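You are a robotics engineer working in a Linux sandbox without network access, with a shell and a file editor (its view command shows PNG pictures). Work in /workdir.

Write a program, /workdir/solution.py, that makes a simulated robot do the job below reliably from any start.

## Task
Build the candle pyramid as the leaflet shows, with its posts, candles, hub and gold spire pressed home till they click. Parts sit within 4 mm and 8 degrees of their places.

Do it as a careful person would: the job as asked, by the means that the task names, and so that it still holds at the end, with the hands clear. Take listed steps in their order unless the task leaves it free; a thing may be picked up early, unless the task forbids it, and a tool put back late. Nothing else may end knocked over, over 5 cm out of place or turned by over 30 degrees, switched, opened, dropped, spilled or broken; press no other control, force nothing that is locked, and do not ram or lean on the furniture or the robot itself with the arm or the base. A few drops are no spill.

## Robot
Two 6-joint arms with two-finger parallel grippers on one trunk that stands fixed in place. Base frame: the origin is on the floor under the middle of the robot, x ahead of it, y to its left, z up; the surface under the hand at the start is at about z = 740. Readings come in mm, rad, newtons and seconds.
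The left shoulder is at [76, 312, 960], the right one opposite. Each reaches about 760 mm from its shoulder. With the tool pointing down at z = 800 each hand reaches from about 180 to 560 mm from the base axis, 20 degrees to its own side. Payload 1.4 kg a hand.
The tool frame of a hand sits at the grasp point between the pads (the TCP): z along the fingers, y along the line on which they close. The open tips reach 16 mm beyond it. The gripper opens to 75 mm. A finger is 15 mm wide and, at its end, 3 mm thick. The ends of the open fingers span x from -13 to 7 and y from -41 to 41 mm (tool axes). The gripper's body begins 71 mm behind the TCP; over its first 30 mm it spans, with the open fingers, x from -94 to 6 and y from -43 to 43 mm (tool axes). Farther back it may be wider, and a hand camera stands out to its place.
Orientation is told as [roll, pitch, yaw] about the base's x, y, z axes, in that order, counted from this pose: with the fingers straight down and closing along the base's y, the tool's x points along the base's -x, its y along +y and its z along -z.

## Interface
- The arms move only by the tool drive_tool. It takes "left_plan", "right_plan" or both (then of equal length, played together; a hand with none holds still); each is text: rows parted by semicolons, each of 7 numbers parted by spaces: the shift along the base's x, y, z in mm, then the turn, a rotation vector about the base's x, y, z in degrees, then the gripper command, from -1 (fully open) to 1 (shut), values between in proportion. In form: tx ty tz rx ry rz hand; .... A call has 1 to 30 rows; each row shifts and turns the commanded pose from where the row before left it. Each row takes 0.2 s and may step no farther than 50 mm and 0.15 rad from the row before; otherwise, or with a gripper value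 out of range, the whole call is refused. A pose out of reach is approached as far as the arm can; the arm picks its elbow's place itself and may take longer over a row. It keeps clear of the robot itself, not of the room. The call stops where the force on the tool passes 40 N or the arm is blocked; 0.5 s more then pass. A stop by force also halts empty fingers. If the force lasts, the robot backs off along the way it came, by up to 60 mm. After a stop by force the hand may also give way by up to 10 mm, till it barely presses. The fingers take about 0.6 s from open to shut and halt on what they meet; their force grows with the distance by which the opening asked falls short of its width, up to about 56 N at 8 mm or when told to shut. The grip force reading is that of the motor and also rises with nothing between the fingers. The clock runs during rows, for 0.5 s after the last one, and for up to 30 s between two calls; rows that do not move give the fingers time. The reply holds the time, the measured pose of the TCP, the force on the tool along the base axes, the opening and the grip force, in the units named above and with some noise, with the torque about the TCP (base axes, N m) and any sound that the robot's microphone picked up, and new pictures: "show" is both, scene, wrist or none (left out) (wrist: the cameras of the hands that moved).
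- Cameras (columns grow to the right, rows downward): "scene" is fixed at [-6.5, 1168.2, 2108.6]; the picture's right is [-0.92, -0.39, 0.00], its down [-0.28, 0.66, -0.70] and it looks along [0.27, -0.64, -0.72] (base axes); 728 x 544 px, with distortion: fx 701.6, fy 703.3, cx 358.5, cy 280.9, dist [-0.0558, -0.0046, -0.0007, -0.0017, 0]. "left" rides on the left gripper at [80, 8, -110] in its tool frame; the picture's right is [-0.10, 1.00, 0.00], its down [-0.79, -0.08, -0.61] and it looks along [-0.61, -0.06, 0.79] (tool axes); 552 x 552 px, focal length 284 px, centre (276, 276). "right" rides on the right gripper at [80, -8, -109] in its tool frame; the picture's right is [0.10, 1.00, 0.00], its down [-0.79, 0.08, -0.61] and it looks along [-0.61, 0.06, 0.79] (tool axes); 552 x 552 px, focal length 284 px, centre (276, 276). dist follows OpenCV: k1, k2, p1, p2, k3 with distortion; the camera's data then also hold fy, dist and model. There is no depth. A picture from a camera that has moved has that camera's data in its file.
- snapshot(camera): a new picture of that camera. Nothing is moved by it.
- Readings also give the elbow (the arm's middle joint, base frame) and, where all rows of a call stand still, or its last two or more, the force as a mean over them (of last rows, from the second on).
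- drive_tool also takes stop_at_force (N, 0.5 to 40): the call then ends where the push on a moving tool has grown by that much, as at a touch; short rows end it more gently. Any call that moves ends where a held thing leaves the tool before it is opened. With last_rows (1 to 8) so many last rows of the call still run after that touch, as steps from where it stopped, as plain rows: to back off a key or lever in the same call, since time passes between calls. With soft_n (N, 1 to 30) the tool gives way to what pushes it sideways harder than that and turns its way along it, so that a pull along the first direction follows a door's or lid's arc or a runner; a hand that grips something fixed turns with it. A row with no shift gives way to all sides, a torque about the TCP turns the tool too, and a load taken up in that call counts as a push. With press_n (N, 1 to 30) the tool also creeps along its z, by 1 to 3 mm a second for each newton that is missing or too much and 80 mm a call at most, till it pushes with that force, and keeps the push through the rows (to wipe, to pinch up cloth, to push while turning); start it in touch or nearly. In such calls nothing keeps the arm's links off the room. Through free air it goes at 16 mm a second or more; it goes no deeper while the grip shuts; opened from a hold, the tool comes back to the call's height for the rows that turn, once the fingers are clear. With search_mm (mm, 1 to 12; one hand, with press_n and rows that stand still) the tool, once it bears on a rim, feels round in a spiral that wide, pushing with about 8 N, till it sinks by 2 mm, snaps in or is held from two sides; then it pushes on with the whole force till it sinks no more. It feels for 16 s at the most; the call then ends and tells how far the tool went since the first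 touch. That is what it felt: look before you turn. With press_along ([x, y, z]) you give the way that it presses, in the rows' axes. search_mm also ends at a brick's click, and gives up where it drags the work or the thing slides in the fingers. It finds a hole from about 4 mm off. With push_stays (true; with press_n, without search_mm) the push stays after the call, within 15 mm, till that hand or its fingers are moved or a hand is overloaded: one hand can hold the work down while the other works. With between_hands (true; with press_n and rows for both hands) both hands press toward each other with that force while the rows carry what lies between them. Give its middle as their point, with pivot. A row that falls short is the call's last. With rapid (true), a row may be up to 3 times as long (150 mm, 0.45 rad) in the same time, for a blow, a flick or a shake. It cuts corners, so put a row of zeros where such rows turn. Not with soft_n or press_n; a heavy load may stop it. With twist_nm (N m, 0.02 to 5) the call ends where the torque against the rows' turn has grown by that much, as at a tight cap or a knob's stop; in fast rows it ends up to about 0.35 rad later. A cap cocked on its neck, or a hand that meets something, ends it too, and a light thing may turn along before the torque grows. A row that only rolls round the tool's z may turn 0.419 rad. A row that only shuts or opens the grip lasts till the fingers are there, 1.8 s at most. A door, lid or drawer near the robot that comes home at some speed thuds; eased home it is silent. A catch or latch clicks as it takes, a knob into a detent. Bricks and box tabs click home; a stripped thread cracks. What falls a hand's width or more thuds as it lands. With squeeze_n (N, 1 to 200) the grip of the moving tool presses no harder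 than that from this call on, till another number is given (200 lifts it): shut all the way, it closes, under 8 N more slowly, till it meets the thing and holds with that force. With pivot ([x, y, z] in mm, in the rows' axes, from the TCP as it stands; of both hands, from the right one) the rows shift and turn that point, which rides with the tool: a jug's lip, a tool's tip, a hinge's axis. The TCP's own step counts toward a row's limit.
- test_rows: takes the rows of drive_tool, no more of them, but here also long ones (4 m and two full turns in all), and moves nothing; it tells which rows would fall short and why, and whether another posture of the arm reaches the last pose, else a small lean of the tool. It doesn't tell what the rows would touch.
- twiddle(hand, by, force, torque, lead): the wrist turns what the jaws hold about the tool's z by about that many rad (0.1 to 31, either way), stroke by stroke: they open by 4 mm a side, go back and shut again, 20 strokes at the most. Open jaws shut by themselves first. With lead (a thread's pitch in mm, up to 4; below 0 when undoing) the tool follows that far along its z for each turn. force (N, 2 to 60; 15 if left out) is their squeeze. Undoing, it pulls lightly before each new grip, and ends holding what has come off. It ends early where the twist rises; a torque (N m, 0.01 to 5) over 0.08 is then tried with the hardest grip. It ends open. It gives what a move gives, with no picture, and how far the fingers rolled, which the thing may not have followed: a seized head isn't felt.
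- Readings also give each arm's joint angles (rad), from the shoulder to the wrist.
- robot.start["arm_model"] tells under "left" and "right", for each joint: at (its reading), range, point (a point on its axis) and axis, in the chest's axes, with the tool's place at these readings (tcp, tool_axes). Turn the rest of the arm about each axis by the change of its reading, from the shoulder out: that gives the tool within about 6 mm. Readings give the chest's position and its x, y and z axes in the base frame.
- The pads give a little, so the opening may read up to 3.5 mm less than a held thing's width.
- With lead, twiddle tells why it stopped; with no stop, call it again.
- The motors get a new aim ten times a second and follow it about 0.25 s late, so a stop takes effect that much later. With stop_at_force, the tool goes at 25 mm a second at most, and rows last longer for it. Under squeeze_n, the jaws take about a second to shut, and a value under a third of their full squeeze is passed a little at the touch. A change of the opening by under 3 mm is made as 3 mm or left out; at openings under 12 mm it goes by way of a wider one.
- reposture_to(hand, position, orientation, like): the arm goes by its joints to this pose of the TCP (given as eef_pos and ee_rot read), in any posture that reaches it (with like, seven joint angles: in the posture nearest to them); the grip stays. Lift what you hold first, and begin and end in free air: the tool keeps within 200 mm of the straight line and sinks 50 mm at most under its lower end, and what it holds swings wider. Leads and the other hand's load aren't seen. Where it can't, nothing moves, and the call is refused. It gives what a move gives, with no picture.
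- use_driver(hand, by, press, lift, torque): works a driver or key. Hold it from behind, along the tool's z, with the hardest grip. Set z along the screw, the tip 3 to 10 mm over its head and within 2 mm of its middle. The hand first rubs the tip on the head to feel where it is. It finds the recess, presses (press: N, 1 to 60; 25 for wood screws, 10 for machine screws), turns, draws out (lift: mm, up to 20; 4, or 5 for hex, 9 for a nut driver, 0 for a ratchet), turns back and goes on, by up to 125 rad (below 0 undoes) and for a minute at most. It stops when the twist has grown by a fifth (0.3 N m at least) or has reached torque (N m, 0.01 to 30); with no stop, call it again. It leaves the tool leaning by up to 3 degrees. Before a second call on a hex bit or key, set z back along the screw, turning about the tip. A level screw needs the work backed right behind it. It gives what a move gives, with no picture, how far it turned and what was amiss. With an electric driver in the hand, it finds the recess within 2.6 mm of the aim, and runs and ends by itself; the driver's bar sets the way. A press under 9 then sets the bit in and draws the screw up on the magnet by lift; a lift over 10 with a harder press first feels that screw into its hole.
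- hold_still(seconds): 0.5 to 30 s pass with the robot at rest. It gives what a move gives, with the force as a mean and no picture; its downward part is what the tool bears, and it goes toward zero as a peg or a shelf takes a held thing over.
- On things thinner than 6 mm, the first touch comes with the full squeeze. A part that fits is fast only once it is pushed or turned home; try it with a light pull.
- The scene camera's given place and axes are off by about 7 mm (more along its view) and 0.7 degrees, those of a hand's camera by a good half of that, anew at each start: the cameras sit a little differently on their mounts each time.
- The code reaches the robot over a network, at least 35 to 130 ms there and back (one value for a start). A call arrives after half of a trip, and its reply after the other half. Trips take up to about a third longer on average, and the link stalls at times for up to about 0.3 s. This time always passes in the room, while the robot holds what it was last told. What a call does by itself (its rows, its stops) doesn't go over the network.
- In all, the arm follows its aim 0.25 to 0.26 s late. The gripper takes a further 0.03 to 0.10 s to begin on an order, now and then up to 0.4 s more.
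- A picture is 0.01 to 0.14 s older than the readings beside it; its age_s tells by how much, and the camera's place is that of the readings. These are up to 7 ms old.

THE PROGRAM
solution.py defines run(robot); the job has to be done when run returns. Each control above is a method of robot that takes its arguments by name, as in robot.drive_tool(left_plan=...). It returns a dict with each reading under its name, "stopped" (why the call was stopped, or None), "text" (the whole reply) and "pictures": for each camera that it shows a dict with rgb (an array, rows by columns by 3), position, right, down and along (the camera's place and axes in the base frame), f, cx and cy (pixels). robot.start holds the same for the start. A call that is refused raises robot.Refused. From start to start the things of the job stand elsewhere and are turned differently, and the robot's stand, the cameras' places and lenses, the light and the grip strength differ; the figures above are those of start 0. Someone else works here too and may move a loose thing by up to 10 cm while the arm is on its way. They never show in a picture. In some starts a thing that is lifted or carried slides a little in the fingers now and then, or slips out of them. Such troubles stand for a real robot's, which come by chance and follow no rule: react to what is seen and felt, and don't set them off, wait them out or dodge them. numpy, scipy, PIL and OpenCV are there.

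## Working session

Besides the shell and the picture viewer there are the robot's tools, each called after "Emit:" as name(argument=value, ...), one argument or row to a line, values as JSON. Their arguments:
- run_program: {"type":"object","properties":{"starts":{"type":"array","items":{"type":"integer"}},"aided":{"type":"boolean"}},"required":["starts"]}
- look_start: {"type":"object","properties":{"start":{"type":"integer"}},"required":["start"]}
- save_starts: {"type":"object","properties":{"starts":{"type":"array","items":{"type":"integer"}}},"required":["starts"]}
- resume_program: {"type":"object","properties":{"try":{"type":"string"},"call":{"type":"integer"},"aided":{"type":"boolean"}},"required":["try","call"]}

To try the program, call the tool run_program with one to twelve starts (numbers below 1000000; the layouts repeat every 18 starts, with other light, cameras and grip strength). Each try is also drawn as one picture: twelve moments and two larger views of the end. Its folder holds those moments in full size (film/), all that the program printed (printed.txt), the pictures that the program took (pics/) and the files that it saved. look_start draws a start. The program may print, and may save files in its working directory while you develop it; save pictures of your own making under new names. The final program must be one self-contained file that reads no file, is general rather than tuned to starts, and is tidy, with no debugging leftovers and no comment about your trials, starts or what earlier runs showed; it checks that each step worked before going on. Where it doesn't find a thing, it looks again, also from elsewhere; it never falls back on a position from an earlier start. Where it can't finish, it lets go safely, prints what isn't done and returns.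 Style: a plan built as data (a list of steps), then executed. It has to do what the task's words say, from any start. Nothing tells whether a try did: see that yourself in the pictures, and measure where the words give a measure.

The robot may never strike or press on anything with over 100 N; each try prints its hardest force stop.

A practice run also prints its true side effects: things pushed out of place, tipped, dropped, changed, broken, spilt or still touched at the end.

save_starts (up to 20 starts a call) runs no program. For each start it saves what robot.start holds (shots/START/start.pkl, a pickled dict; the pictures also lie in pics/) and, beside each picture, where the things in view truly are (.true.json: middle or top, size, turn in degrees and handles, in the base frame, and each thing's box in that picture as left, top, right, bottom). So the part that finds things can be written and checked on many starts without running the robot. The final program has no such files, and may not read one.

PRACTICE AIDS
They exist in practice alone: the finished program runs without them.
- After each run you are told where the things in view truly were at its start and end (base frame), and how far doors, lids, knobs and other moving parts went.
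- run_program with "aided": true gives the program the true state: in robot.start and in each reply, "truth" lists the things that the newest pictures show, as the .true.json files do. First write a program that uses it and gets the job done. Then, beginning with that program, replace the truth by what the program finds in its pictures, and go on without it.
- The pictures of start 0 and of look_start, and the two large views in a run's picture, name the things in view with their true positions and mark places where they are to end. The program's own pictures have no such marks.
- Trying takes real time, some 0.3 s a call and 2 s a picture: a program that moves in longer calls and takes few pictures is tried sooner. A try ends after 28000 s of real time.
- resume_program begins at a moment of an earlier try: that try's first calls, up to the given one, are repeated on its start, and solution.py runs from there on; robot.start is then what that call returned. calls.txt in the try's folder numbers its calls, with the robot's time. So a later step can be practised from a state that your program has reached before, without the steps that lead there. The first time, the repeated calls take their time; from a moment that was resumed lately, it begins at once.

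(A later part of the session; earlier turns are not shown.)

Emit:
run_program(
  starts=[424,425,426,427,428,429,430,431,432,433,434,435],
)

```text
start 424: the program ran to its end; ended at 809 s after 443 calls; force stops 0; side effects: py crown is still touched; picture: runs/036_start424/film.png
truly, at the start (base frame, mm): pyramid base middle [514.0, -42.0, 772.0], turned -108.0 degrees; turntable middle [576.0, 172.0, 821.0], turned -91.0 degrees; little fir middle [308.0, 252.0, 767.0], turned -120.0 degrees; little fir middle [485.0, 151.0, 767.0], turned -67.0 degrees; little toadstool middle [318.0, 116.0, 760.0], turned -88.0 degrees; crown plate middle [609.0, -312.0, 745.0], turned -93.0 degrees; fan vane middle [412.0, -227.0, 766.0], turned -10.0 degrees; fan vane middle [404.0, -273.0, 766.0], turned -10.0 degrees; fan vane middle [395.0, -318.0, 766.0], turned -10.0 degrees; fan vane middle [387.0, -363.0, 766.0], turned -10.0 degrees; fan vane middle [379.0, -408.0, 766.0], turned -10.0 degrees; fan vane middle [371.0, -454.0, 766.0], turned -10.0 degrees; turned post middle [500.0, 380.0, 821.0], turned -86.0 degrees; red candle middle [440.0, 376.0, 781.0], turned -86.0 degrees; turned post middle [504.0, 325.0, 821.0], turned -86.0 degrees; red candle middle [444.0, 321.0, 781.0], turned -86.0 degrees
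truly, at the end (base frame, mm): pyramid base middle [516.0, -42.0, 772.0], turned -108.0 degrees; turntable middle [516.0, -42.0, 844.0], turned -131.0 degrees; little fir middle [510.0, -73.0, 798.0], turned -22.0 degrees; little fir middle [545.0, -32.0, 798.0], turned 158.0 degrees; little toadstool middle [492.0, -22.0, 791.0], turned -72.0 degrees; crown plate middle [532.0, -47.0, 915.0], turned -108.0 degrees; fan vane middle [412.0, -227.0, 766.0], turned -10.0 degrees; fan vane middle [404.0, -273.0, 766.0], turned -10.0 degrees; fan vane middle [395.0, -318.0, 766.0], turned -10.0 degrees; fan vane middle [387.0, -363.0, 766.0], turned -10.0 degrees; fan vane middle [379.0, -408.0, 766.0], turned -10.0 degrees; fan vane middle [371.0, -454.0, 766.0], turned -10.0 degrees; turned post middle [502.0, 22.0, 824.0], turned -140.0 degrees; red candle middle [534.0, -129.0, 797.0], turned -169.0 degrees; turned post middle [579.0, -63.0, 824.0], turned -178.0 degrees; red candle middle [432.0, -15.0, 797.0], turned -139.0 degrees
fit the turntable: the turntable does not show where it should
fit the turntable: the turntable does not show where it should
fit the turntable: the base has been moved
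fit the turntable: the turntable is not home
fit the crown plate: there is no place to put the crown plate down
fit the crown plate: there is no place to put the crown plate down
fit the crown plate: there is no place to put the crown plate down
fit the crown plate: there is no place to put the crown plate down
fit the crown plate: there is no place to put the crown plate down
fit the crown plate: there is no place to put the crown plate down
fit the crown plate: there is no place to put the crown plate down
fit the crown plate: the right arm stopped short
GAVE UP at 13

start 425: the program ran to its end; ended at 1505 s after 887 calls; force stops 0; side effects: none; picture: runs/036_start425/film.png
truly, at the start (base frame, mm): pyramid base middle [501.0, -37.0, 772.0], turned -82.0 degrees; turntable middle [469.0, 172.0, 821.0], turned -99.0 degrees; little fir middle [451.0, 360.0, 767.0], turned -120.0 degrees; little fir middle [463.0, 265.0, 767.0], turned -64.0 degrees; little toadstool middle [332.0, 141.0, 760.0], turned -57.0 degrees; crown plate middle [531.0, -282.0, 745.0], turned -95.0 degrees; fan vane middle [363.0, -258.0, 766.0], turned -10.0 degrees; fan vane middle [355.0, -303.0, 766.0], turned -10.0 degrees; fan vane middle [347.0, -349.0, 766.0], turned -10.0 degrees; fan vane middle [339.0, -394.0, 766.0], turned -10.0 degrees; fan vane middle [331.0, -439.0, 766.0], turned -10.0 degrees; fan vane middle [323.0, -484.0, 766.0], turned -10.0 degrees; turned post middle [634.0, 375.0, 821.0], turned -95.0 degrees; red candle middle [574.0, 380.0, 781.0], turned -95.0 degrees; turned post middle [629.0, 320.0, 821.0], turned -95.0 degrees; red candle middle [569.0, 325.0, 781.0], turned -95.0 degrees
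truly, at the end (base frame, mm): pyramid base middle [539.0, -23.0, 772.0], turned -73.0 degrees; turntable middle [539.0, -23.0, 844.0], turned 44.0 degrees; little fir middle [508.0, -31.0, 798.0], turned -113.0 degrees; little fir middle [547.0, 6.0, 798.0], turned -166.0 degrees; little toadstool middle [560.0, -46.0, 791.0], turned 112.0 degrees; crown plate middle [554.0, -19.0, 890.0], turned -73.0 degrees; fan vane middle [294.0, -76.0, 751.0], turned 92.0 degrees; fan vane middle [392.0, -65.0, 766.0], turned 0.0 degrees; fan vane middle [392.0, -112.0, 766.0], turned 0.0 degrees; fan vane middle [553.0, -81.0, 939.0], turned -76.0 degrees; fan vane middle [495.0, -64.0, 939.0], turned -138.0 degrees; turned post middle [491.0, 22.0, 824.0], turned -129.0 degrees; red candle middle [455.0, -48.0, 797.0], turned -150.0 degrees; turned post middle [602.0, -4.0, 824.0], turned -158.0 degrees; red candle middle [603.0, -83.0, 797.0], turned -123.0 degrees; turned post middle [524.0, -87.0, 824.0], turned -97.0 degrees
fit the vane: the hub does not show where it should
fit the vane: the vane does not show where it should
fit the vane: no hand can bring the vane to its seat
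fit the vane: the right arm finds no clear way
fit the vane: no hand can bring the vane to its seat
fit the vane: the vane does not show where it should
fit the vane: the vane does not show where it should
fit the vane: no hand can bring the vane to its seat
fit the vane: no hand can bring the vane to its seat
fit the vane: no hand can bring the vane to its seat
fit the vane: no hand can bring the vane to its seat
fit the vane: no hand can bring the vane to its seat
fit the vane: no hand can bring the vane to its seat
fit the vane: no hand can bring the vane to its seat
aise Trouble(f"no hand can bring the {step.kind.name} to its seat")
          ~~~~~~~^^^^^^^^^^^^^^^^^^^^^^^^^^^^^^^^^^^^^^^^^^^^^^^^^^^^^^^
  File "solution.py", line 2247, in tinit
    if ST['troubles'] > MAX_TROUBLES: raise Abort
                                      ^^^^^^^^^^^
<run_path>.Abort

start 426: the program ran to its end; ended at 1253 s after 770 calls; force stops 0; side effects: none; picture: runs/036_start426/film.png
truly, at the start (base frame, mm): pyramid base middle [507.0, -61.0, 772.0], turned -75.0 degrees; turntable middle [505.0, 143.0, 821.0], turned -79.0 degrees; little fir middle [306.0, 222.0, 767.0], turned -62.0 degrees; little fir middle [400.0, 108.0, 767.0], turned -107.0 degrees; little toadstool middle [287.0, 135.0, 760.0], turned -122.0 degrees; crown plate middle [555.0, -301.0, 745.0], turned -86.0 degrees; fan vane middle [401.0, -283.0, 766.0], turned -14.0 degrees; fan vane middle [389.0, -328.0, 766.0], turned -14.0 degrees; fan vane middle [377.0, -372.0, 766.0], turned -14.0 degrees; fan vane middle [366.0, -417.0, 766.0], turned -15.0 degrees; fan vane middle [354.0, -461.0, 766.0], turned -15.0 degrees; fan vane middle [343.0, -506.0, 766.0], turned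 -15.0 degrees; turned post middle [541.0, 360.0, 821.0], turned -83.0 degrees; red candle middle [481.0, 353.0, 781.0], turned -83.0 degrees; turned post middle [548.0, 305.0, 821.0], turned -83.0 degrees; red candle middle [488.0, 298.0, 781.0], turned -83.0 degrees
truly, at the end (base frame, mm): pyramid base middle [509.0, -62.0, 772.0], turned -76.0 degrees; turntable middle [508.0, -62.0, 844.0], turned -75.0 degrees; little fir middle [531.0, -84.0, 798.0], turned 6.0 degrees; little fir middle [516.0, -32.0, 798.0], turned 172.0 degrees; little toadstool middle [479.0, -70.0, 791.0], turned -159.0 degrees; crown plate middle [525.0, -58.0, 890.0], turned -76.0 degrees; fan vane middle [492.0, -5.0, 939.0], turned 105.0 degrees; fan vane middle [451.0, -47.0, 939.0], turned 165.0 degrees; fan vane middle [466.0, -105.0, 939.0], turned -135.0 degrees; fan vane middle [524.0, -120.0, 939.0], turned -75.0 degrees; fan vane middle [566.0, -78.0, 939.0], turned -15.0 degrees; fan vane middle [551.0, -20.0, 939.0], turned 45.0 degrees; turned post middle [490.0, -126.0, 824.0], turned -111.0 degrees; red candle middle [533.0, 22.0, 797.0], turned -126.0 degrees; turned post middle [463.0, -15.0, 824.0], turned -122.0 degrees; red candle middle [423.0, -83.0, 797.0], turned -120.0 degrees
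fit the vane: the vane lay badly in the fingers

start 427: the program ran to its end; ended at 1194 s after 714 calls; force stops 0; side effects: none; picture: runs/036_start427/film.png
truly, at the start (base frame, mm): pyramid base middle [496.0, -67.0, 772.0], turned -92.0 degrees; turntable middle [574.0, 131.0, 821.0], turned -92.0 degrees; little fir middle [453.0, 284.0, 767.0], turned -64.0 degrees; little fir middle [343.0, 117.0, 767.0], turned -63.0 degrees; little toadstool middle [489.0, 110.0, 760.0], turned -85.0 degrees; crown plate middle [520.0, -283.0, 745.0], turned -101.0 degrees; fan vane middle [379.0, -233.0, 766.0], turned 2.0 degrees; fan vane middle [381.0, -279.0, 766.0], turned 2.0 degrees; fan vane middle [382.0, -325.0, 766.0], turned 2.0 degrees; fan vane middle [384.0, -371.0, 766.0], turned 2.0 degrees; fan vane middle [385.0, -417.0, 766.0], turned 2.0 degrees; fan vane middle [387.0, -463.0, 766.0], turned 2.0 degrees; turned post middle [569.0, 373.0, 821.0], turned -82.0 degrees; red candle middle [509.0, 365.0, 781.0], turned -82.0 degrees; turned post middle [577.0, 319.0, 821.0], turned -82.0 degrees; red candle middle [517.0, 310.0, 781.0], turned -82.0 degrees
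truly, at the end (base frame, mm): pyramid base middle [497.0, -68.0, 772.0], turned -92.0 degrees; turntable middle [497.0, -68.0, 844.0], turned -92.0 degrees; little fir middle [513.0, -42.0, 798.0], turned -177.0 degrees; little fir middle [511.0, -95.0, 798.0], turned 84.0 degrees; little toadstool middle [466.0, -67.0, 791.0], turned -57.0 degrees; crown plate middle [514.0, -69.0, 890.0], turned -92.0 degrees; fan vane middle [494.0, -128.0, 939.0], turned -93.0 degrees; fan vane middle [550.0, -40.0, 939.0], turned 28.0 degrees; fan vane middle [547.0, -100.0, 939.0], turned -32.0 degrees; fan vane middle [443.0, -95.0, 939.0], turned -154.0 degrees; fan vane middle [499.0, -8.0, 939.0], turned 87.0 degrees; fan vane middle [446.0, -36.0, 939.0], turned 148.0 degrees; turned post middle [462.0, -124.0, 824.0], turned -123.0 degrees; red candle middle [409.0, -65.0, 797.0], turned -132.0 degrees; turned post middle [466.0, -10.0, 824.0], turned -128.0 degrees; red candle middle [544.0, 6.0, 797.0], turned -142.0 degrees

start 428: the program ran to its end; ended at 1194 s after 738 calls; force stops 0; side effects: none; picture: runs/036_start428/film.png
truly, at the start (base frame, mm): pyramid base middle [460.0, -50.0, 772.0], turned -96.0 degrees; turntable middle [468.0, 133.0, 821.0], turned -105.0 degrees; little fir middle [302.0, 229.0, 767.0], turned -57.0 degrees; little fir middle [317.0, 145.0, 767.0], turned -114.0 degrees; little toadstool middle [373.0, 144.0, 760.0], turned -65.0 degrees; crown plate middle [564.0, -285.0, 745.0], turned -93.0 degrees; fan vane middle [416.0, -271.0, 766.0], turned -8.0 degrees; fan vane middle [410.0, -316.0, 766.0], turned -8.0 degrees; fan vane middle [403.0, -362.0, 766.0], turned -8.0 degrees; fan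 vane middle [397.0, -407.0, 766.0], turned -8.0 degrees; fan vane middle [390.0, -453.0, 766.0], turned -8.0 degrees; fan vane middle [384.0, -498.0, 766.0], turned -8.0 degrees; turned post middle [520.0, 361.0, 821.0], turned -89.0 degrees; red candle middle [460.0, 360.0, 781.0], turned -89.0 degrees; turned post middle [520.0, 306.0, 821.0], turned -89.0 degrees; red candle middle [460.0, 305.0, 781.0], turned -89.0 degrees
truly, at the end (base frame, mm): pyramid base middle [460.0, -50.0, 772.0], turned -96.0 degrees; turntable middle [460.0, -49.0, 844.0], turned -97.0 degrees; little fir middle [472.0, -78.0, 798.0], turned -22.0 degrees; little fir middle [479.0, -24.0, 798.0], turned 177.0 degrees; little toadstool middle [429.0, -45.0, 791.0], turned -44.0 degrees; crown plate middle [454.0, -35.0, 890.0], turned 24.0 degrees; fan vane middle [467.0, 10.0, 939.0], turned 83.0 degrees; fan vane middle [507.0, -86.0, 939.0], turned -37.0 degrees; fan vane middle [412.0, -13.0, 939.0], turned 143.0 degrees; fan vane middle [404.0, -71.0, 939.0], turned -159.0 degrees; fan vane middle [452.0, -109.0, 939.0], turned -97.0 degrees; fan vane middle [515.0, -27.0, 939.0], turned 23.0 degrees; turned post middle [434.0, 11.0, 824.0], turned -137.0 degrees; red candle middle [373.0, -40.0, 797.0], turned -148.0 degrees; turned post middle [526.0, -57.0, 824.0], turned -173.0 degrees; red candle middle [512.0, 21.0, 797.0], turned -146.0 degrees
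fit the crown plate: the right arm stopped short
fit the crown plate: the crown plate is caught above its seat

start 429: the program ran to its end; ended at 1163 s after 689 calls; force stops 0; side effects: none; picture: runs/036_start429/film.png
truly, at the start (base frame, mm): pyramid base middle [490.0, -85.0, 772.0], turned -92.0 degrees; turntable middle [613.0, 101.0, 821.0], turned -72.0 degrees; little fir middle [472.0, 218.0, 767.0], turned -84.0 degrees; little fir middle [365.0, 246.0, 767.0], turned -98.0 degrees; little toadstool middle [352.0, 118.0, 760.0], turned -106.0 degrees; crown plate middle [569.0, -303.0, 745.0], turned -84.0 degrees; fan vane middle [357.0, -278.0, 766.0], turned 4.0 degrees; fan vane middle [359.0, -324.0, 766.0], turned 4.0 degrees; fan vane middle [362.0, -370.0, 766.0], turned 4.0 degrees; fan vane middle [365.0, -416.0, 766.0], turned 4.0 degrees; fan vane middle [368.0, -462.0, 766.0], turned 4.0 degrees; fan vane middle [371.0, -508.0, 766.0], turned 4.0 degrees; turned post middle [615.0, 370.0, 821.0], turned -103.0 degrees; red candle middle [557.0, 384.0, 781.0], turned -103.0 degrees; turned post middle [603.0, 316.0, 821.0], turned -103.0 degrees; red candle middle [544.0, 330.0, 781.0], turned -103.0 degrees
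truly, at the end (base frame, mm): pyramid base middle [492.0, -86.0, 772.0], turned -91.0 degrees; turntable middle [491.0, -86.0, 844.0], turned -91.0 degrees; little fir middle [506.0, -113.0, 798.0], turned 38.0 degrees; little fir middle [507.0, -59.0, 798.0], turned 156.0 degrees; little toadstool middle [460.0, -85.0, 791.0], turned -78.0 degrees; crown plate middle [508.0, -87.0, 890.0], turned -91.0 degrees; fan vane middle [438.0, -114.0, 939.0], turned -153.0 degrees; fan vane middle [491.0, -146.0, 939.0], turned -91.0 degrees; fan vane middle [492.0, -26.0, 939.0], turned 89.0 degrees; fan vane middle [440.0, -55.0, 939.0], turned 149.0 degrees; fan vane middle [543.0, -117.0, 939.0], turned -31.0 degrees; fan vane middle [543.0, -57.0, 939.0], turned 29.0 degrees; turned post middle [558.0, -87.0, 824.0], turned -180.0 degrees; red candle middle [404.0, -84.0, 797.0], turned -152.0 degrees; turned post middle [460.0, -28.0, 824.0], turned -145.0 degrees; red candle middle [537.0, -11.0, 797.0], turned -161.0 degrees

start 430: the program ran to its end; ended at 1265 s after 730 calls; force stops 0; side effects: none; picture: runs/036_start430/film.png
truly, at the start (base frame, mm): pyramid base middle [489.0, -36.0, 772.0], turned -103.0 degrees; turntable middle [622.0, 167.0, 821.0], turned -79.0 degrees; little fir middle [312.0, 222.0, 767.0], turned -85.0 degrees; little fir middle [342.0, 273.0, 767.0], turned -52.0 degrees; little toadstool middle [446.0, 191.0, 760.0], turned -124.0 degrees; crown plate middle [553.0, -276.0, 745.0], turned -78.0 degrees; fan vane middle [408.0, -237.0, 766.0], turned -17.0 degrees; fan vane middle [394.0, -281.0, 766.0], turned -17.0 degrees; fan vane middle [380.0, -325.0, 766.0], turned -17.0 degrees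; fan vane middle [367.0, -369.0, 766.0], turned -17.0 degrees; fan vane middle [353.0, -413.0, 766.0], turned -17.0 degrees; fan vane middle [340.0, -457.0, 766.0], turned -17.0 degrees; turned post middle [504.0, 409.0, 821.0], turned -66.0 degrees; red candle middle [449.0, 384.0, 781.0], turned -66.0 degrees; turned post middle [527.0, 359.0, 821.0], turned -66.0 degrees; red candle middle [472.0, 334.0, 781.0], turned -66.0 degrees
truly, at the end (base frame, mm): pyramid base middle [489.0, -35.0, 772.0], turned -103.0 degrees; turntable middle [488.0, -35.0, 844.0], turned -104.0 degrees; little fir middle [510.0, -12.0, 798.0], turned 76.0 degrees; little fir middle [497.0, -64.0, 798.0], turned 20.0 degrees; little toadstool middle [458.0, -27.0, 791.0], turned -134.0 degrees; crown plate middle [505.0, -39.0, 890.0], turned -103.0 degrees; fan vane middle [503.0, 23.0, 939.0], turned 76.0 degrees; fan vane middle [446.0, 8.0, 939.0], turned 136.0 degrees; fan vane middle [430.0, -50.0, 939.0], turned -165.0 degrees; fan vane middle [531.0, -76.0, 939.0], turned -44.0 degrees; fan vane middle [474.0, -93.0, 939.0], turned -104.0 degrees; fan vane middle [546.0, -18.0, 939.0], turned 15.0 degrees; turned post middle [444.0, -83.0, 824.0], turned -119.0 degrees; red candle middle [515.0, -119.0, 797.0], turned -144.0 degrees; turned post middle [469.0, 28.0, 824.0], turned -113.0 degrees; red candle middle [548.0, 30.0, 797.0], turned -133.0 degrees

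start 431: the program ran to its end; ended at 1356 s after 791 calls; force stops 0; side effects: py spire is still touched; picture: runs/036_start431/film.png
truly, at the start (base frame, mm): pyramid base middle [474.0, -76.0, 772.0], turned -89.0 degrees; turntable middle [541.0, 150.0, 821.0], turned -73.0 degrees; little fir middle [290.0, 179.0, 767.0], turned -63.0 degrees; little fir middle [438.0, 188.0, 767.0], turned -128.0 degrees; little toadstool middle [345.0, 144.0, 760.0], turned -79.0 degrees; crown plate middle [522.0, -281.0, 745.0], turned -94.0 degrees; fan vane middle [328.0, -247.0, 766.0], turned 12.0 degrees; fan vane middle [337.0, -292.0, 766.0], turned 12.0 degrees; fan vane middle [346.0, -337.0, 766.0], turned 12.0 degrees; fan vane middle [356.0, -382.0, 766.0], turned 12.0 degrees; fan vane middle [365.0, -427.0, 766.0], turned 12.0 degrees; fan vane middle [375.0, -472.0, 766.0], turned 12.0 degrees; turned post middle [534.0, 362.0, 821.0], turned -95.0 degrees; red candle middle [474.0, 367.0, 781.0], turned -95.0 degrees; turned post middle [529.0, 307.0, 821.0], turned -95.0 degrees; red candle middle [469.0, 312.0, 781.0], turned -95.0 degrees
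truly, at the end (base frame, mm): pyramid base middle [473.0, -76.0, 772.0], turned -89.0 degrees; turntable middle [473.0, -76.0, 844.0], turned -75.0 degrees; little fir middle [495.0, -97.0, 798.0], turned -4.0 degrees; little fir middle [481.0, -46.0, 798.0], turned 138.0 degrees; little toadstool middle [443.0, -84.0, 791.0], turned -36.0 degrees; crown plate middle [490.0, -76.0, 890.0], turned -89.0 degrees; fan vane middle [416.0, -60.0, 939.0], turned 165.0 degrees; fan vane middle [430.0, -118.0, 939.0], turned -135.0 degrees; fan vane middle [488.0, -134.0, 939.0], turned -75.0 degrees; fan vane middle [531.0, -92.0, 939.0], turned -15.0 degrees; fan vane middle [516.0, -34.0, 939.0], turned 45.0 degrees; fan vane middle [458.0, -18.0, 939.0], turned 105.0 degrees; turned post middle [439.0, -20.0, 824.0], turned -139.0 degrees; red candle middle [385.0, -78.0, 797.0], turned -159.0 degrees; turned post middle [539.0, -74.0, 824.0], turned -174.0 degrees; red candle middle [516.0, 1.0, 797.0], turned -149.0 degrees
fit the fir: the left arm stopped short
fit the spire: the spire does not show where it should
fit the spire: the spire does not show where it should
fit the spire: the spire does not show where it should
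fit the spire: the spire is caught above its seat
fit the spire: the spire does not show where it should
fit the spire: there is no place to put the spire down
fit the spire: there is no place to put the spire down
fit the spire: there is no place to put the spire down
GAVE UP at 22

start 432: the program ran to its end; ended at 1230 s after 744 calls; force stops 0; side effects: none; picture: runs/036_start432/film.png
truly, at the start (base frame, mm): pyramid base middle [450.0, -48.0, 772.0], turned -81.0 degrees; turntable middle [556.0, 168.0, 821.0], turned -92.0 degrees; little fir middle [460.0, 372.0, 767.0], turned -86.0 degrees; little fir middle [355.0, 236.0, 767.0], turned -115.0 degrees; little toadstool middle [438.0, 124.0, 760.0], turned -92.0 degrees; crown plate middle [528.0, -291.0, 745.0], turned -100.0 degrees; fan vane middle [379.0, -251.0, 766.0], turned -12.0 degrees; fan vane middle [369.0, -297.0, 766.0], turned -12.0 degrees; fan vane middle [359.0, -342.0, 766.0], turned -12.0 degrees; fan vane middle [350.0, -386.0, 766.0], turned -12.0 degrees; fan vane middle [340.0, -431.0, 766.0], turned -12.0 degrees; fan vane middle [330.0, -476.0, 766.0], turned -12.0 degrees; turned post middle [618.0, 366.0, 821.0], turned -105.0 degrees; red candle middle [560.0, 382.0, 781.0], turned -105.0 degrees; turned post middle [603.0, 313.0, 821.0], turned -105.0 degrees; red candle middle [545.0, 329.0, 781.0], turned -105.0 degrees
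truly, at the end (base frame, mm): pyramid base middle [450.0, -48.0, 772.0], turned -81.0 degrees; turntable middle [449.0, -48.0, 844.0], turned -80.0 degrees; little fir middle [460.0, -18.0, 798.0], turned 164.0 degrees; little fir middle [469.0, -71.0, 798.0], turned 11.0 degrees; little toadstool middle [419.0, -53.0, 791.0], turned -61.0 degrees; crown plate middle [467.0, -44.0, 890.0], turned -81.0 degrees; fan vane middle [438.0, 11.0, 939.0], turned 100.0 degrees; fan vane middle [393.0, -27.0, 939.0], turned 160.0 degrees; fan vane middle [403.0, -85.0, 939.0], turned -142.0 degrees; fan vane middle [460.0, -107.0, 939.0], turned -80.0 degrees; fan vane middle [506.0, -68.0, 939.0], turned -20.0 degrees; fan vane middle [495.0, -9.0, 939.0], turned 40.0 degrees; turned post middle [408.0, 3.0, 824.0], turned -151.0 degrees; red candle middle [363.0, -62.0, 797.0], turned -162.0 degrees; turned post middle [515.0, -37.0, 824.0], turned 174.0 degrees; red candle middle [506.0, -116.0, 797.0], turned -152.0 degrees

start 433: the program ran to its end; ended at 1128 s after 676 calls; force stops 0; side effects: none; picture: runs/036_start433/film.png
truly, at the start (base frame, mm): pyramid base middle [473.0, -67.0, 772.0], turned -88.0 degrees; turntable middle [550.0, 100.0, 821.0], turned -90.0 degrees; little fir middle [391.0, 284.0, 767.0], turned -56.0 degrees; little fir middle [471.0, 85.0, 767.0], turned -74.0 degrees; little toadstool middle [421.0, 136.0, 760.0], turned -62.0 degrees; crown plate middle [606.0, -307.0, 745.0], turned -84.0 degrees; fan vane middle [380.0, -230.0, 766.0], turned -1.0 degrees; fan vane middle [379.0, -276.0, 766.0], turned -1.0 degrees; fan vane middle [377.0, -322.0, 766.0], turned -1.0 degrees; fan vane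 middle [376.0, -368.0, 766.0], turned -1.0 degrees; fan vane middle [375.0, -414.0, 766.0], turned -1.0 degrees; fan vane middle [374.0, -460.0, 766.0], turned -1.0 degrees; turned post middle [619.0, 311.0, 821.0], turned -87.0 degrees; red candle middle [559.0, 308.0, 781.0], turned -87.0 degrees; turned post middle [621.0, 256.0, 821.0], turned -87.0 degrees; red candle middle [562.0, 253.0, 781.0], turned -87.0 degrees
truly, at the end (base frame, mm): pyramid base middle [474.0, -68.0, 772.0], turned -88.0 degrees; turntable middle [474.0, -67.0, 844.0], turned -87.0 degrees; little fir middle [488.0, -39.0, 798.0], turned -162.0 degrees; little fir middle [491.0, -93.0, 798.0], turned 72.0 degrees; little toadstool middle [443.0, -69.0, 791.0], turned -34.0 degrees; crown plate middle [491.0, -67.0, 890.0], turned -87.0 degrees; fan vane middle [470.0, -8.0, 939.0], turned 93.0 degrees; fan vane middle [420.0, -40.0, 939.0], turned 153.0 degrees; fan vane middle [527.0, -94.0, 939.0], turned -27.0 degrees; fan vane middle [423.0, -99.0, 939.0], turned -149.0 degrees; fan vane middle [477.0, -127.0, 939.0], turned -87.0 degrees; fan vane middle [524.0, -34.0, 939.0], turned 33.0 degrees; turned post middle [443.0, -126.0, 824.0], turned -118.0 degrees; red candle middle [386.0, -71.0, 797.0], turned -143.0 degrees; turned post middle [540.0, -65.0, 824.0], turned -153.0 degrees; red candle middle [515.0, 10.0, 797.0], turned -128.0 degrees

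start 434: the program ran to its end; ended at 1233 s after 741 calls; force stops 0; side effects: none; picture: runs/036_start434/film.png
truly, at the start (base frame, mm): pyramid base middle [492.0, -67.0, 772.0], turned -79.0 degrees; turntable middle [525.0, 136.0, 821.0], turned -64.0 degrees; little fir middle [456.0, 335.0, 767.0], turned -94.0 degrees; little fir middle [509.0, 277.0, 767.0], turned -64.0 degrees; little toadstool middle [306.0, 146.0, 760.0], turned -76.0 degrees; crown plate middle [547.0, -290.0, 745.0], turned -84.0 degrees; fan vane middle [403.0, -269.0, 766.0], turned -6.0 degrees; fan vane middle [398.0, -315.0, 766.0], turned -6.0 degrees; fan vane middle [393.0, -361.0, 766.0], turned -6.0 degrees; fan vane middle [388.0, -407.0, 766.0], turned -6.0 degrees; fan vane middle [384.0, -452.0, 766.0], turned -6.0 degrees; fan vane middle [379.0, -498.0, 766.0], turned -6.0 degrees; turned post middle [672.0, 350.0, 821.0], turned -115.0 degrees; red candle middle [617.0, 375.0, 781.0], turned -115.0 degrees; turned post middle [648.0, 300.0, 821.0], turned -115.0 degrees; red candle middle [594.0, 326.0, 781.0], turned -115.0 degrees
truly, at the end (base frame, mm): pyramid base middle [493.0, -68.0, 772.0], turned -78.0 degrees; turntable middle [493.0, -68.0, 844.0], turned -76.0 degrees; little fir middle [502.0, -38.0, 798.0], turned 171.0 degrees; little fir middle [515.0, -90.0, 798.0], turned 65.0 degrees; little toadstool middle [463.0, -76.0, 791.0], turned -18.0 degrees; crown plate middle [509.0, -65.0, 890.0], turned -78.0 degrees; fan vane middle [435.0, -53.0, 939.0], turned 165.0 degrees; fan vane middle [451.0, -110.0, 939.0], turned -135.0 degrees; fan vane middle [509.0, -126.0, 939.0], turned -75.0 degrees; fan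 vane middle [551.0, -85.0, 939.0], turned -15.0 degrees; fan vane middle [478.0, -10.0, 939.0], turned 105.0 degrees; fan vane middle [536.0, -26.0, 939.0], turned 45.0 degrees; turned post middle [449.0, -19.0, 824.0], turned -159.0 degrees; red candle middle [407.0, -86.0, 797.0], turned -169.0 degrees; turned post middle [558.0, -55.0, 824.0], turned 179.0 degrees; red candle middle [521.0, 15.0, 797.0], turned -159.0 degrees
fit the vane: the fingers do not get round the vane

start 435: the program ran to its end; ended at 1100 s after 647 calls; force stops 0; side effects: none; picture: runs/036_start435/film.png
truly, at the start (base frame, mm): pyramid base middle [458.0, -18.0, 772.0], turned -89.0 degrees; turntable middle [550.0, 150.0, 821.0], turned -90.0 degrees; little fir middle [363.0, 290.0, 767.0], turned -83.0 degrees; little fir middle [278.0, 149.0, 767.0], turned -90.0 degrees; little toadstool middle [395.0, 187.0, 760.0], turned -107.0 degrees; crown plate middle [617.0, -295.0, 745.0], turned -120.0 degrees; fan vane middle [383.0, -267.0, 766.0], turned 0.0 degrees; fan vane middle [383.0, -313.0, 766.0], turned 0.0 degrees; fan vane middle [383.0, -359.0, 766.0], turned 0.0 degrees; fan vane middle [383.0, -405.0, 766.0], turned 0.0 degrees; fan vane middle [383.0, -451.0, 766.0], turned 0.0 degrees; fan vane middle [383.0, -497.0, 766.0], turned 0.0 degrees; turned post middle [517.0, 361.0, 821.0], turned -83.0 degrees; red candle middle [457.0, 354.0, 781.0], turned -83.0 degrees; turned post middle [523.0, 307.0, 821.0], turned -83.0 degrees; red candle middle [464.0, 299.0, 781.0], turned -83.0 degrees
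truly, at the end (base frame, mm): pyramid base middle [458.0, -18.0, 772.0], turned -89.0 degrees; turntable middle [458.0, -18.0, 844.0], turned -88.0 degrees; little fir middle [472.0, 10.0, 798.0], turned 173.0 degrees; little fir middle [474.0, -44.0, 798.0], turned -49.0 degrees; little toadstool middle [427.0, -18.0, 791.0], turned -91.0 degrees; crown plate middle [475.0, -17.0, 890.0], turned -89.0 degrees; fan vane middle [405.0, 11.0, 939.0], turned 152.0 degrees; fan vane middle [509.0, 14.0, 939.0], turned 32.0 degrees; fan vane middle [460.0, -77.0, 939.0], turned -88.0 degrees; fan vane middle [456.0, 42.0, 939.0], turned 92.0 degrees; fan vane middle [406.0, -48.0, 939.0], turned -150.0 degrees; fan vane middle [511.0, -46.0, 939.0], turned -28.0 degrees; turned post middle [426.0, -76.0, 824.0], turned -114.0 degrees; red candle middle [501.0, 59.0, 797.0], turned -139.0 degrees; turned post middle [524.0, -16.0, 824.0], turned -168.0 degrees; red candle middle [370.0, -19.0, 797.0], turned -124.0 degrees
```

```bash
cd /workdir; cat tmp/lg.sh; cat tmp/tb.sh; grep -n -i "trouble\|step" runs/036_start424/out.txt | cut -c1-220 | head -70
```

```text
#!/bin/bash
# lg.sh run from to : the log between two call numbers
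awk -v a=$2 -v b=$3 '$1+0>=a && $1+0<=b {$2="";$3=""; print}' /workdir/runs/$1/out.txt | sed -e 's/  */ /g' -e 's/\[ /[/g' -e 's/np.float64//' | cut -c1-${4:-150}
#!/bin/bash
# tb.sh runprefix : troubles and sounds other than snaps
for d in /workdir/runs/$1*; do echo "== $(basename $d) $(grep CHECKPOINT $d/out.txt | tail -1 | awk '{print "step",$7,"call",$9,"real",$11}')"
grep -h "TROUBLE\|!!" $d/out.txt | grep -v "heard: snap$" | awk '{$2="";$3="";print}' | sed -e 's/  */ /g' -e 's/TROUBLE/T/' -e 's/!! heard://' -e 's/the //g' | cut -c1-${2:-70} | uniq -f1 | tr '\n' '|'; echo; done
1:  0    0    0  === STEP 0 calibrate
2:  5    5    7  CHECKPOINT before step 1 call 5 real 7 s
3:  5    5    7  === STEP 1 survey
67: 22   55  149  CHECKPOINT before step 2 call 22 real 149 s
68: 22   55  149  === STEP 2 fit the turntable
80: 24   57  159     TROUBLE the turntable does not show where it should
104: 30   89  221     TROUBLE the turntable does not show where it should
135: 44  127  314   TROUBLE the base has been moved
161: 61  153  364   TROUBLE the turntable is not home
173: 67  163  377  CHECKPOINT before step 3 call 67 real 377 s
174: 67  163  377  === STEP 3 fit the toadstool
209: 88  194  428  CHECKPOINT before step 4 call 88 real 428 s
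210: 88  194  428  === STEP 4 fit the fir
271:135  298  613  CHECKPOINT before step 5 call 135 real 613 s
272:135  298  613  === STEP 5 fit the fir
332:181  394  738  CHECKPOINT before step 6 call 181 real 738 s
333:181  394  738  === STEP 6 aim the vane
364:204  431  786  CHECKPOINT before step 7 call 204 real 786 s
365:204  431  786  === STEP 7 fit the post
412:247  496  873  CHECKPOINT before step 8 call 247 real 873 s
413:247  496  873  === STEP 8 fit the post
441:267  529  916     TROUBLE the left arm stopped short
449:272  535  925  CHECKPOINT before step 9 call 272 real 925 s
450:272  535  925  === STEP 9 fit the post
484:305  591 1002  CHECKPOINT before step 10 call 305 real 1002 s
485:305  591 1002  === STEP 10 fit the candle
541:353  670 1100  CHECKPOINT before step 11 call 353 real 1100 s
542:353  670 1100  === STEP 11 fit the candle
574:375  701 1144  CHECKPOINT before step 12 call 375 real 1144 s
575:375  701 1144  === STEP 12 fit the candle
607:398  733 1184  CHECKPOINT before step 13 call 398 real 1184 s
608:398  733 1184  === STEP 13 fit the crown plate
623:408  749 1199    TROUBLE there is no place to put the crown plate down
631:410  753 1204    TROUBLE there is no place to put the crown plate down
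637:412  757 1210    TROUBLE there is no place to put the crown plate down
645:414  761 1215    TROUBLE there is no place to put the crown plate down
651:416  765 1221    TROUBLE there is no place to put the crown plate down
659:418  769 1229    TROUBLE there is no place to put the crown plate down
665:420  773 1236    TROUBLE there is no place to put the crown plate down
696:443  809 1301     TROUBLE the right arm stopped short
```

View /workdir/runs/036_start424/film.png

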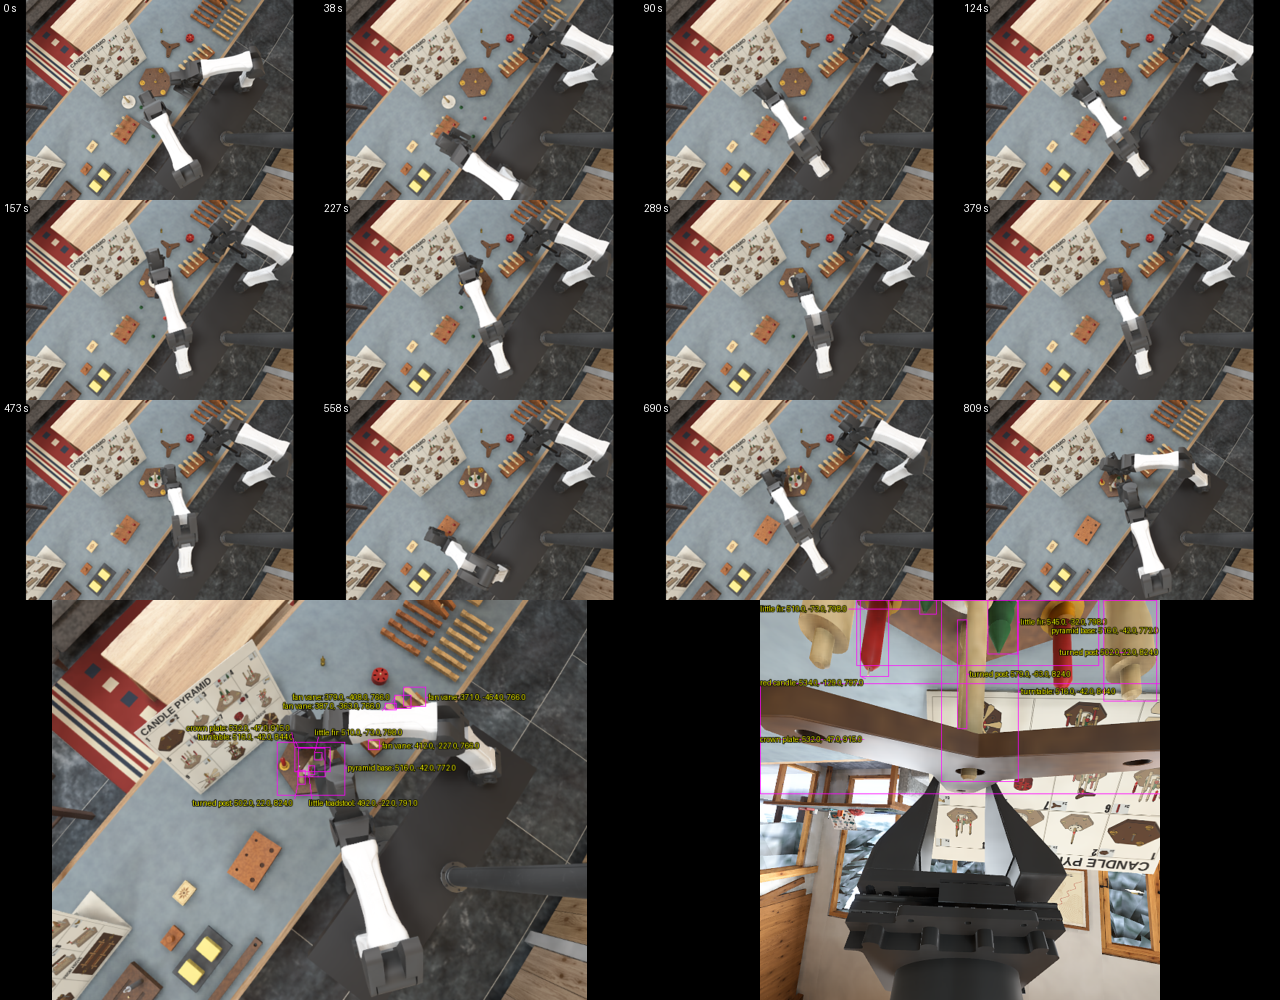

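```bash
cd /workdir && tmp/lg.sh 036_start424 398 443 170 | head -100
```

```text
398 CHECKPOINT before step 13 call 398 real 1184 s
398 === STEP 13 fit the crown plate
398 fit fit the crown plate
398 misfit 280.81 aside -145.69 high 0.1 deg, clicks 6 popped 0
398 pick right crown plate <34.6 0.0 17.5 p44 h0>
398 reach right crown plate <34.6 0.0 17.5 p44 h0> 48.50
399 travel left <285.0 330.0 1000.0 p14 h0> [-2.65 -0.38 1.64] q3 2.07
400 travel right <564.4 -388.7 802.5 p44 h-11> [2.97 2.07 4.15] q3 1.68
401 look right crown 0.72/134
402 line <566.4 -389.3 771.5 p44 h-11> err [1.62 -1.09 2.65] F [0.2 0.8 1. ]
403 look right crown 0.68/146
404 line <566.5 -389.4 757.5 p44 h-11> err [2.81 -1.22 1.41] F [-2.6 0.4 -0.3]
406 grip 0.00 gap 34.2 F [-0.99 -0.37 1.23]
407 line <566.7 -389.2 805.6 p44 h-12> err [0.21 0.71 -3.26] F [-0.4 -0.7 -0.8]
408 look right crown 0.60/139 hand [36. 0.21 -11.58]
408 put_aside right
408 TROUBLE there is no place to put the crown plate down
408 recover None
409 relax F [0.3 0.2 -0.5]
410 line <565.6 -391.2 851.2 p43 h-12> err [0.28 0.96 -1.97] F [-0.8 -1. -1.1]
410 search
410 fit fit the crown plate
410 misfit 282.52 aside -52.76 high 0.3 deg, clicks 6 popped 0
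410 put_aside right
410 TROUBLE there is no place to put the crown plate down
410 recover None
411 relax F [-0.1 0.5 0.9]
412 line <566.0 -390.5 898.3 p43 h-12> err [0.79 0.48 -2.34] F [1.4 -0.4 -1.8]
412 search
412 put_aside right
412 TROUBLE there is no place to put the crown plate down
412 recover None
413 relax F [1. 0.4 -0.3]
414 line <566.5 -390.8 944.9 p43 h-12> err [0.44 0.64 -1.12] F [-0.5 0.4 -1. ]
414 search
414 fit fit the crown plate
414 misfit 282.60 aside 42.02 high 0.6 deg, clicks 6 popped 0
414 put_aside right
414 TROUBLE there is no place to put the crown plate down
414 recover None
415 relax F [0.6 0.6 -0.8]
416 line <566.8 -390.2 993.1 p43 h-12> err [0.62 0.86 0.15] F [-3.8 0.2 -2.3]
416 search
416 put_aside right
416 TROUBLE there is no place to put the crown plate down
416 recover None
417 relax F [1.1 -0.1 -0.6]
418 line <567.8 -389.4 1045.0 p43 h-12> err [-0.47 0.04 2.29] F [-2.1 -0.1 -2.1]
418 search
418 fit fit the crown plate
418 misfit 281.97 aside 145.26 high 0.2 deg, clicks 6 popped 0
418 put_aside right
418 TROUBLE there is no place to put the crown plate down
418 recover None
419 relax F [2.2 0.6 0.2]
420 line <518.5 -381.5 1077.1 p43 h-12> err [-1.95 0.02 -5.28] F [2. 0.3 1.1]
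420 search
420 put_aside right
420 TROUBLE there is no place to put the crown plate down
420 recover None
421 relax F [0.1 -0.2 -0.7]
422 line <491.5 -377.8 1120.4 p42 h-11> err [1.34 -1.4 0.18] F [-0.9 0.5 0. ]
422 search
422 fit fit the crown plate
422 misfit 271.64 aside 219.07 high 1.0 deg, clicks 6 popped 0
422 seating
423 travel right <526.0 -118.2 953.0 p43 h-25> [-1.3 1.42 -0.4 ] q3 1.12
423 stand_by
424 travel left <390.1 -13.9 1006.9 p52 h-42> [2.1 2.32 0.49] q3 1.95
425 WATCH right crown 0.60/97 base 0.76/76 OFF [-2.86 1.58 48.31] tilt 0.1 hand [37.35 0.1 -10.27]
426 look right crown 0.65/139 base 0.83/44 OFF [-4.19 3.5 48.61] tilt 0.1 hand [36.31 0.31 -11.05]
427 enter 26.90 13.20
429 WATCH right crown 0.57/99 base 0.77/79 OFF [-0.45 -0.81 28.14] tilt 0.3 hand [36.28 0.28 -11.16]
430 look right crown 0.66/139 base 0.79/64 OFF [-0.29 -1.66 27.63] tilt 0.3 hand [36.34 0.28 -10.83]
432 WATCH right crown 0.56/105 base 0.76/78 OFF [-0.25 -0.59 29.75] tilt 0.5 hand [36.26 0.23 -11.02]
433 look right crown 0.66/140 base 0.80/60 OFF [-0.11 -0.9 29.56] tilt 0.3 hand [36.4 0.23 -10.82]
434 line <526.8 -119.3 925.1 p42 h-25> err [1.77 1.17 2.72] F [0.3 -0.4 1.2] OFF [2.12 -0.57 25.43] tilt 0.4
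436 WATCH right crown 0.53/90 base 0.74/76 OFF [-0.29 0.9 32.03] tilt 3.9 hand [35.12 0.19 -13.1 ]
437 look right crown 0.70/127 base 0.81/60 OFF [-0.21 -0.13 31.61] tilt 3.9 hand [35.39 0.27 -12.64]
438 line <526.7 -119.5 923.2 p42 h-25> err [0.37 1.02 1.68] F [1. 0.8 0.9] OFF [0.51 0.58 24.52] tilt 3.8
438 sink 13.20
439 line <527.1 -118.4 919.3 p42 h-25> err [0.16 0.22 5.2 ] F [0.2 0.8 0.3] OFF [0.79 0.73 24.17] tilt 3.7
440 line <527.0 -118.3 919.0 p42 h-25> err [0.29 0.31 5.4 ] F [-0.4 0.3 0. ] OFF [0.9 0.89 24.07] tilt 3.7
441 confirm crown plate right 14 False
441 mend crown plate ((0.40659477827529167), 101) <496.2 -102.7 909.5 p3 h-26>
441 WATCH right crown 0.41/101 base 0.75/74 OFF [0.77 0.83 23.84] tilt 3.7 hand [35.46 0.26 -12.57]
442 look right crown 0.67/127 base 0.78/69 OFF [0.51 0.71 23.57] tilt 3.6 hand [35.48 0.27 -12.41]
442 enter 11.20 3
443 !! right hand out of reach, approached as far as the arm can: row 11 (row 11: the arm would meet the other arm; short by 20.0 mm and 0.035 rad)
443 TROUBLE the right arm stopped short
443 GAVE UP
```

```bash
cd /workdir && tmp/tb.sh 036 80
```

```text
== 036_start424 step 13 call 398 real 1184
24 T turntable does not show where it should|44 T base has been moved|61 T turntable is not home|267  snap / stopped in row 2 (left hand): arm was blocked; commanded pose is now|267 T left arm stopped short|408 T there is no place to put crown plate down|443 !! right hand out of reach, approached as far as arm can: row 11 (row 11: ar|443 T right arm stopped short|
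== 036_start425 step 18 call 853 real 2481
229  snap / stopped in row 3 (left hand): arm was blocked; commanded pose is now|229 T left arm stopped short|469  pop|472 T hub does not show where it should|480  pop, pop|490 T vane does not show where it should|503 !! stopped in row 4 (left hand): arm was blocked (hand on something outside)|503 T left arm stopped short|504  snap / stopped in row 8 (left hand): arm was blocked (hand on something out|504 T left arm stopped short|523  pop|631 T no hand can bring vane to its seat|640  pop / stopped in row 4 (left hand): arm was blocked (hand on something outs|640 T left arm stopped short|649  pop|670 T right arm finds no clear way|705  pop, pop|727  pop|740 T no hand can bring vane to its seat|749 !! stopped in row 4 (left hand): arm was blocked (hand on something outside)|749 T left arm stopped short|750  snap / stopped in row 8 (left hand): arm was blocked (hand on something out|750 T left arm stopped short|760  pop|774 T vane does not show where it should|787 !! stopped in row 4 (left hand): arm was blocked (hand on something outside)|787 T left arm stopped short|788  pop, snap / stopped in row 8 (left hand): arm was blocked (hand on somethin|788 T left arm stopped short|789 !! stopped in row 8 (left hand): arm was blocked (hand on something outside)|789 T left arm stopped short|790 !! stopped in row 8 (left hand): arm was blocked (hand on something outside)|790 T left arm stopped short|803 T vane does not show where it should|873 T no hand can bring vane to its seat|if MAX_TS: raise Abort|
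== 036_start426 step 25 call 770 real 2163
213 !! stopped in row 4 (left hand): arm was blocked; commanded pose is now meas|213 T left arm stopped short|214  snap / stopped in row 8 (left hand): arm was blocked; commanded pose is now|214 T left arm stopped short|690 T vane lay badly in fingers|
== 036_start427 step 25 call 714 real 2092
201  snap / stopped in row 3 (left hand): arm was blocked; commanded pose is now|201 T left arm stopped short|227 !! stopped in row 3 (left hand): arm was blocked; commanded pose is now meas|227 T left arm stopped short|228  snap / stopped in row 8 (left hand): arm was blocked; commanded pose is now|228 T left arm stopped short|
== 036_start428 step 25 call 738 real 2104
347 !! stopped in row 6 (right hand): held thing left tool; commanded pose is no|347 T right arm stopped short|369 T crown plate is caught above its seat|
== 036_start429 step 25 call 689 real 2038
201 !! stopped in row 3 (left hand): arm was blocked; commanded pose is now meas|201 T left arm stopped short|202  snap / stopped in row 8 (left hand): arm was blocked; commanded pose is now|202 T left arm stopped short|223  snap / stopped in row 3 (left hand): arm was blocked; commanded pose is now|223 T left arm stopped short|
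== 036_start430 step 25 call 730 real 2185

== 036_start431 step 22 call 704 real 2138
112 !! stopped in row 7 (left hand): held thing left tool; commanded pose is now|112 T left arm stopped short|706 T spire does not show where it should|765 T spire is caught above its seat|785 T spire does not show where it should|787 T there is no place to put spire down|
== 036_start432 step 25 call 744 real 2131

== 036_start433 step 25 call 676 real 1993
219  snap / stopped in row 2 (left hand): arm was blocked; commanded pose is now|219 T left arm stopped short|
== 036_start434 step 25 call 741 real 2093
200 !! stopped in row 3 (left hand): arm was blocked; commanded pose is now meas|200 T left arm stopped short|201  snap / stopped in row 7 (left hand): arm was blocked; commanded pose is now|201 T left arm stopped short|224  snap / stopped in row 3 (left hand): arm was blocked; commanded pose is now|224 T left arm stopped short|248  snap / stopped in row 3 (left hand): arm was blocked; commanded pose is now|248 T left arm stopped short|410  pop|485 T fingers do not get round vane|
== 036_start435 step 25 call 647 real 1890
```

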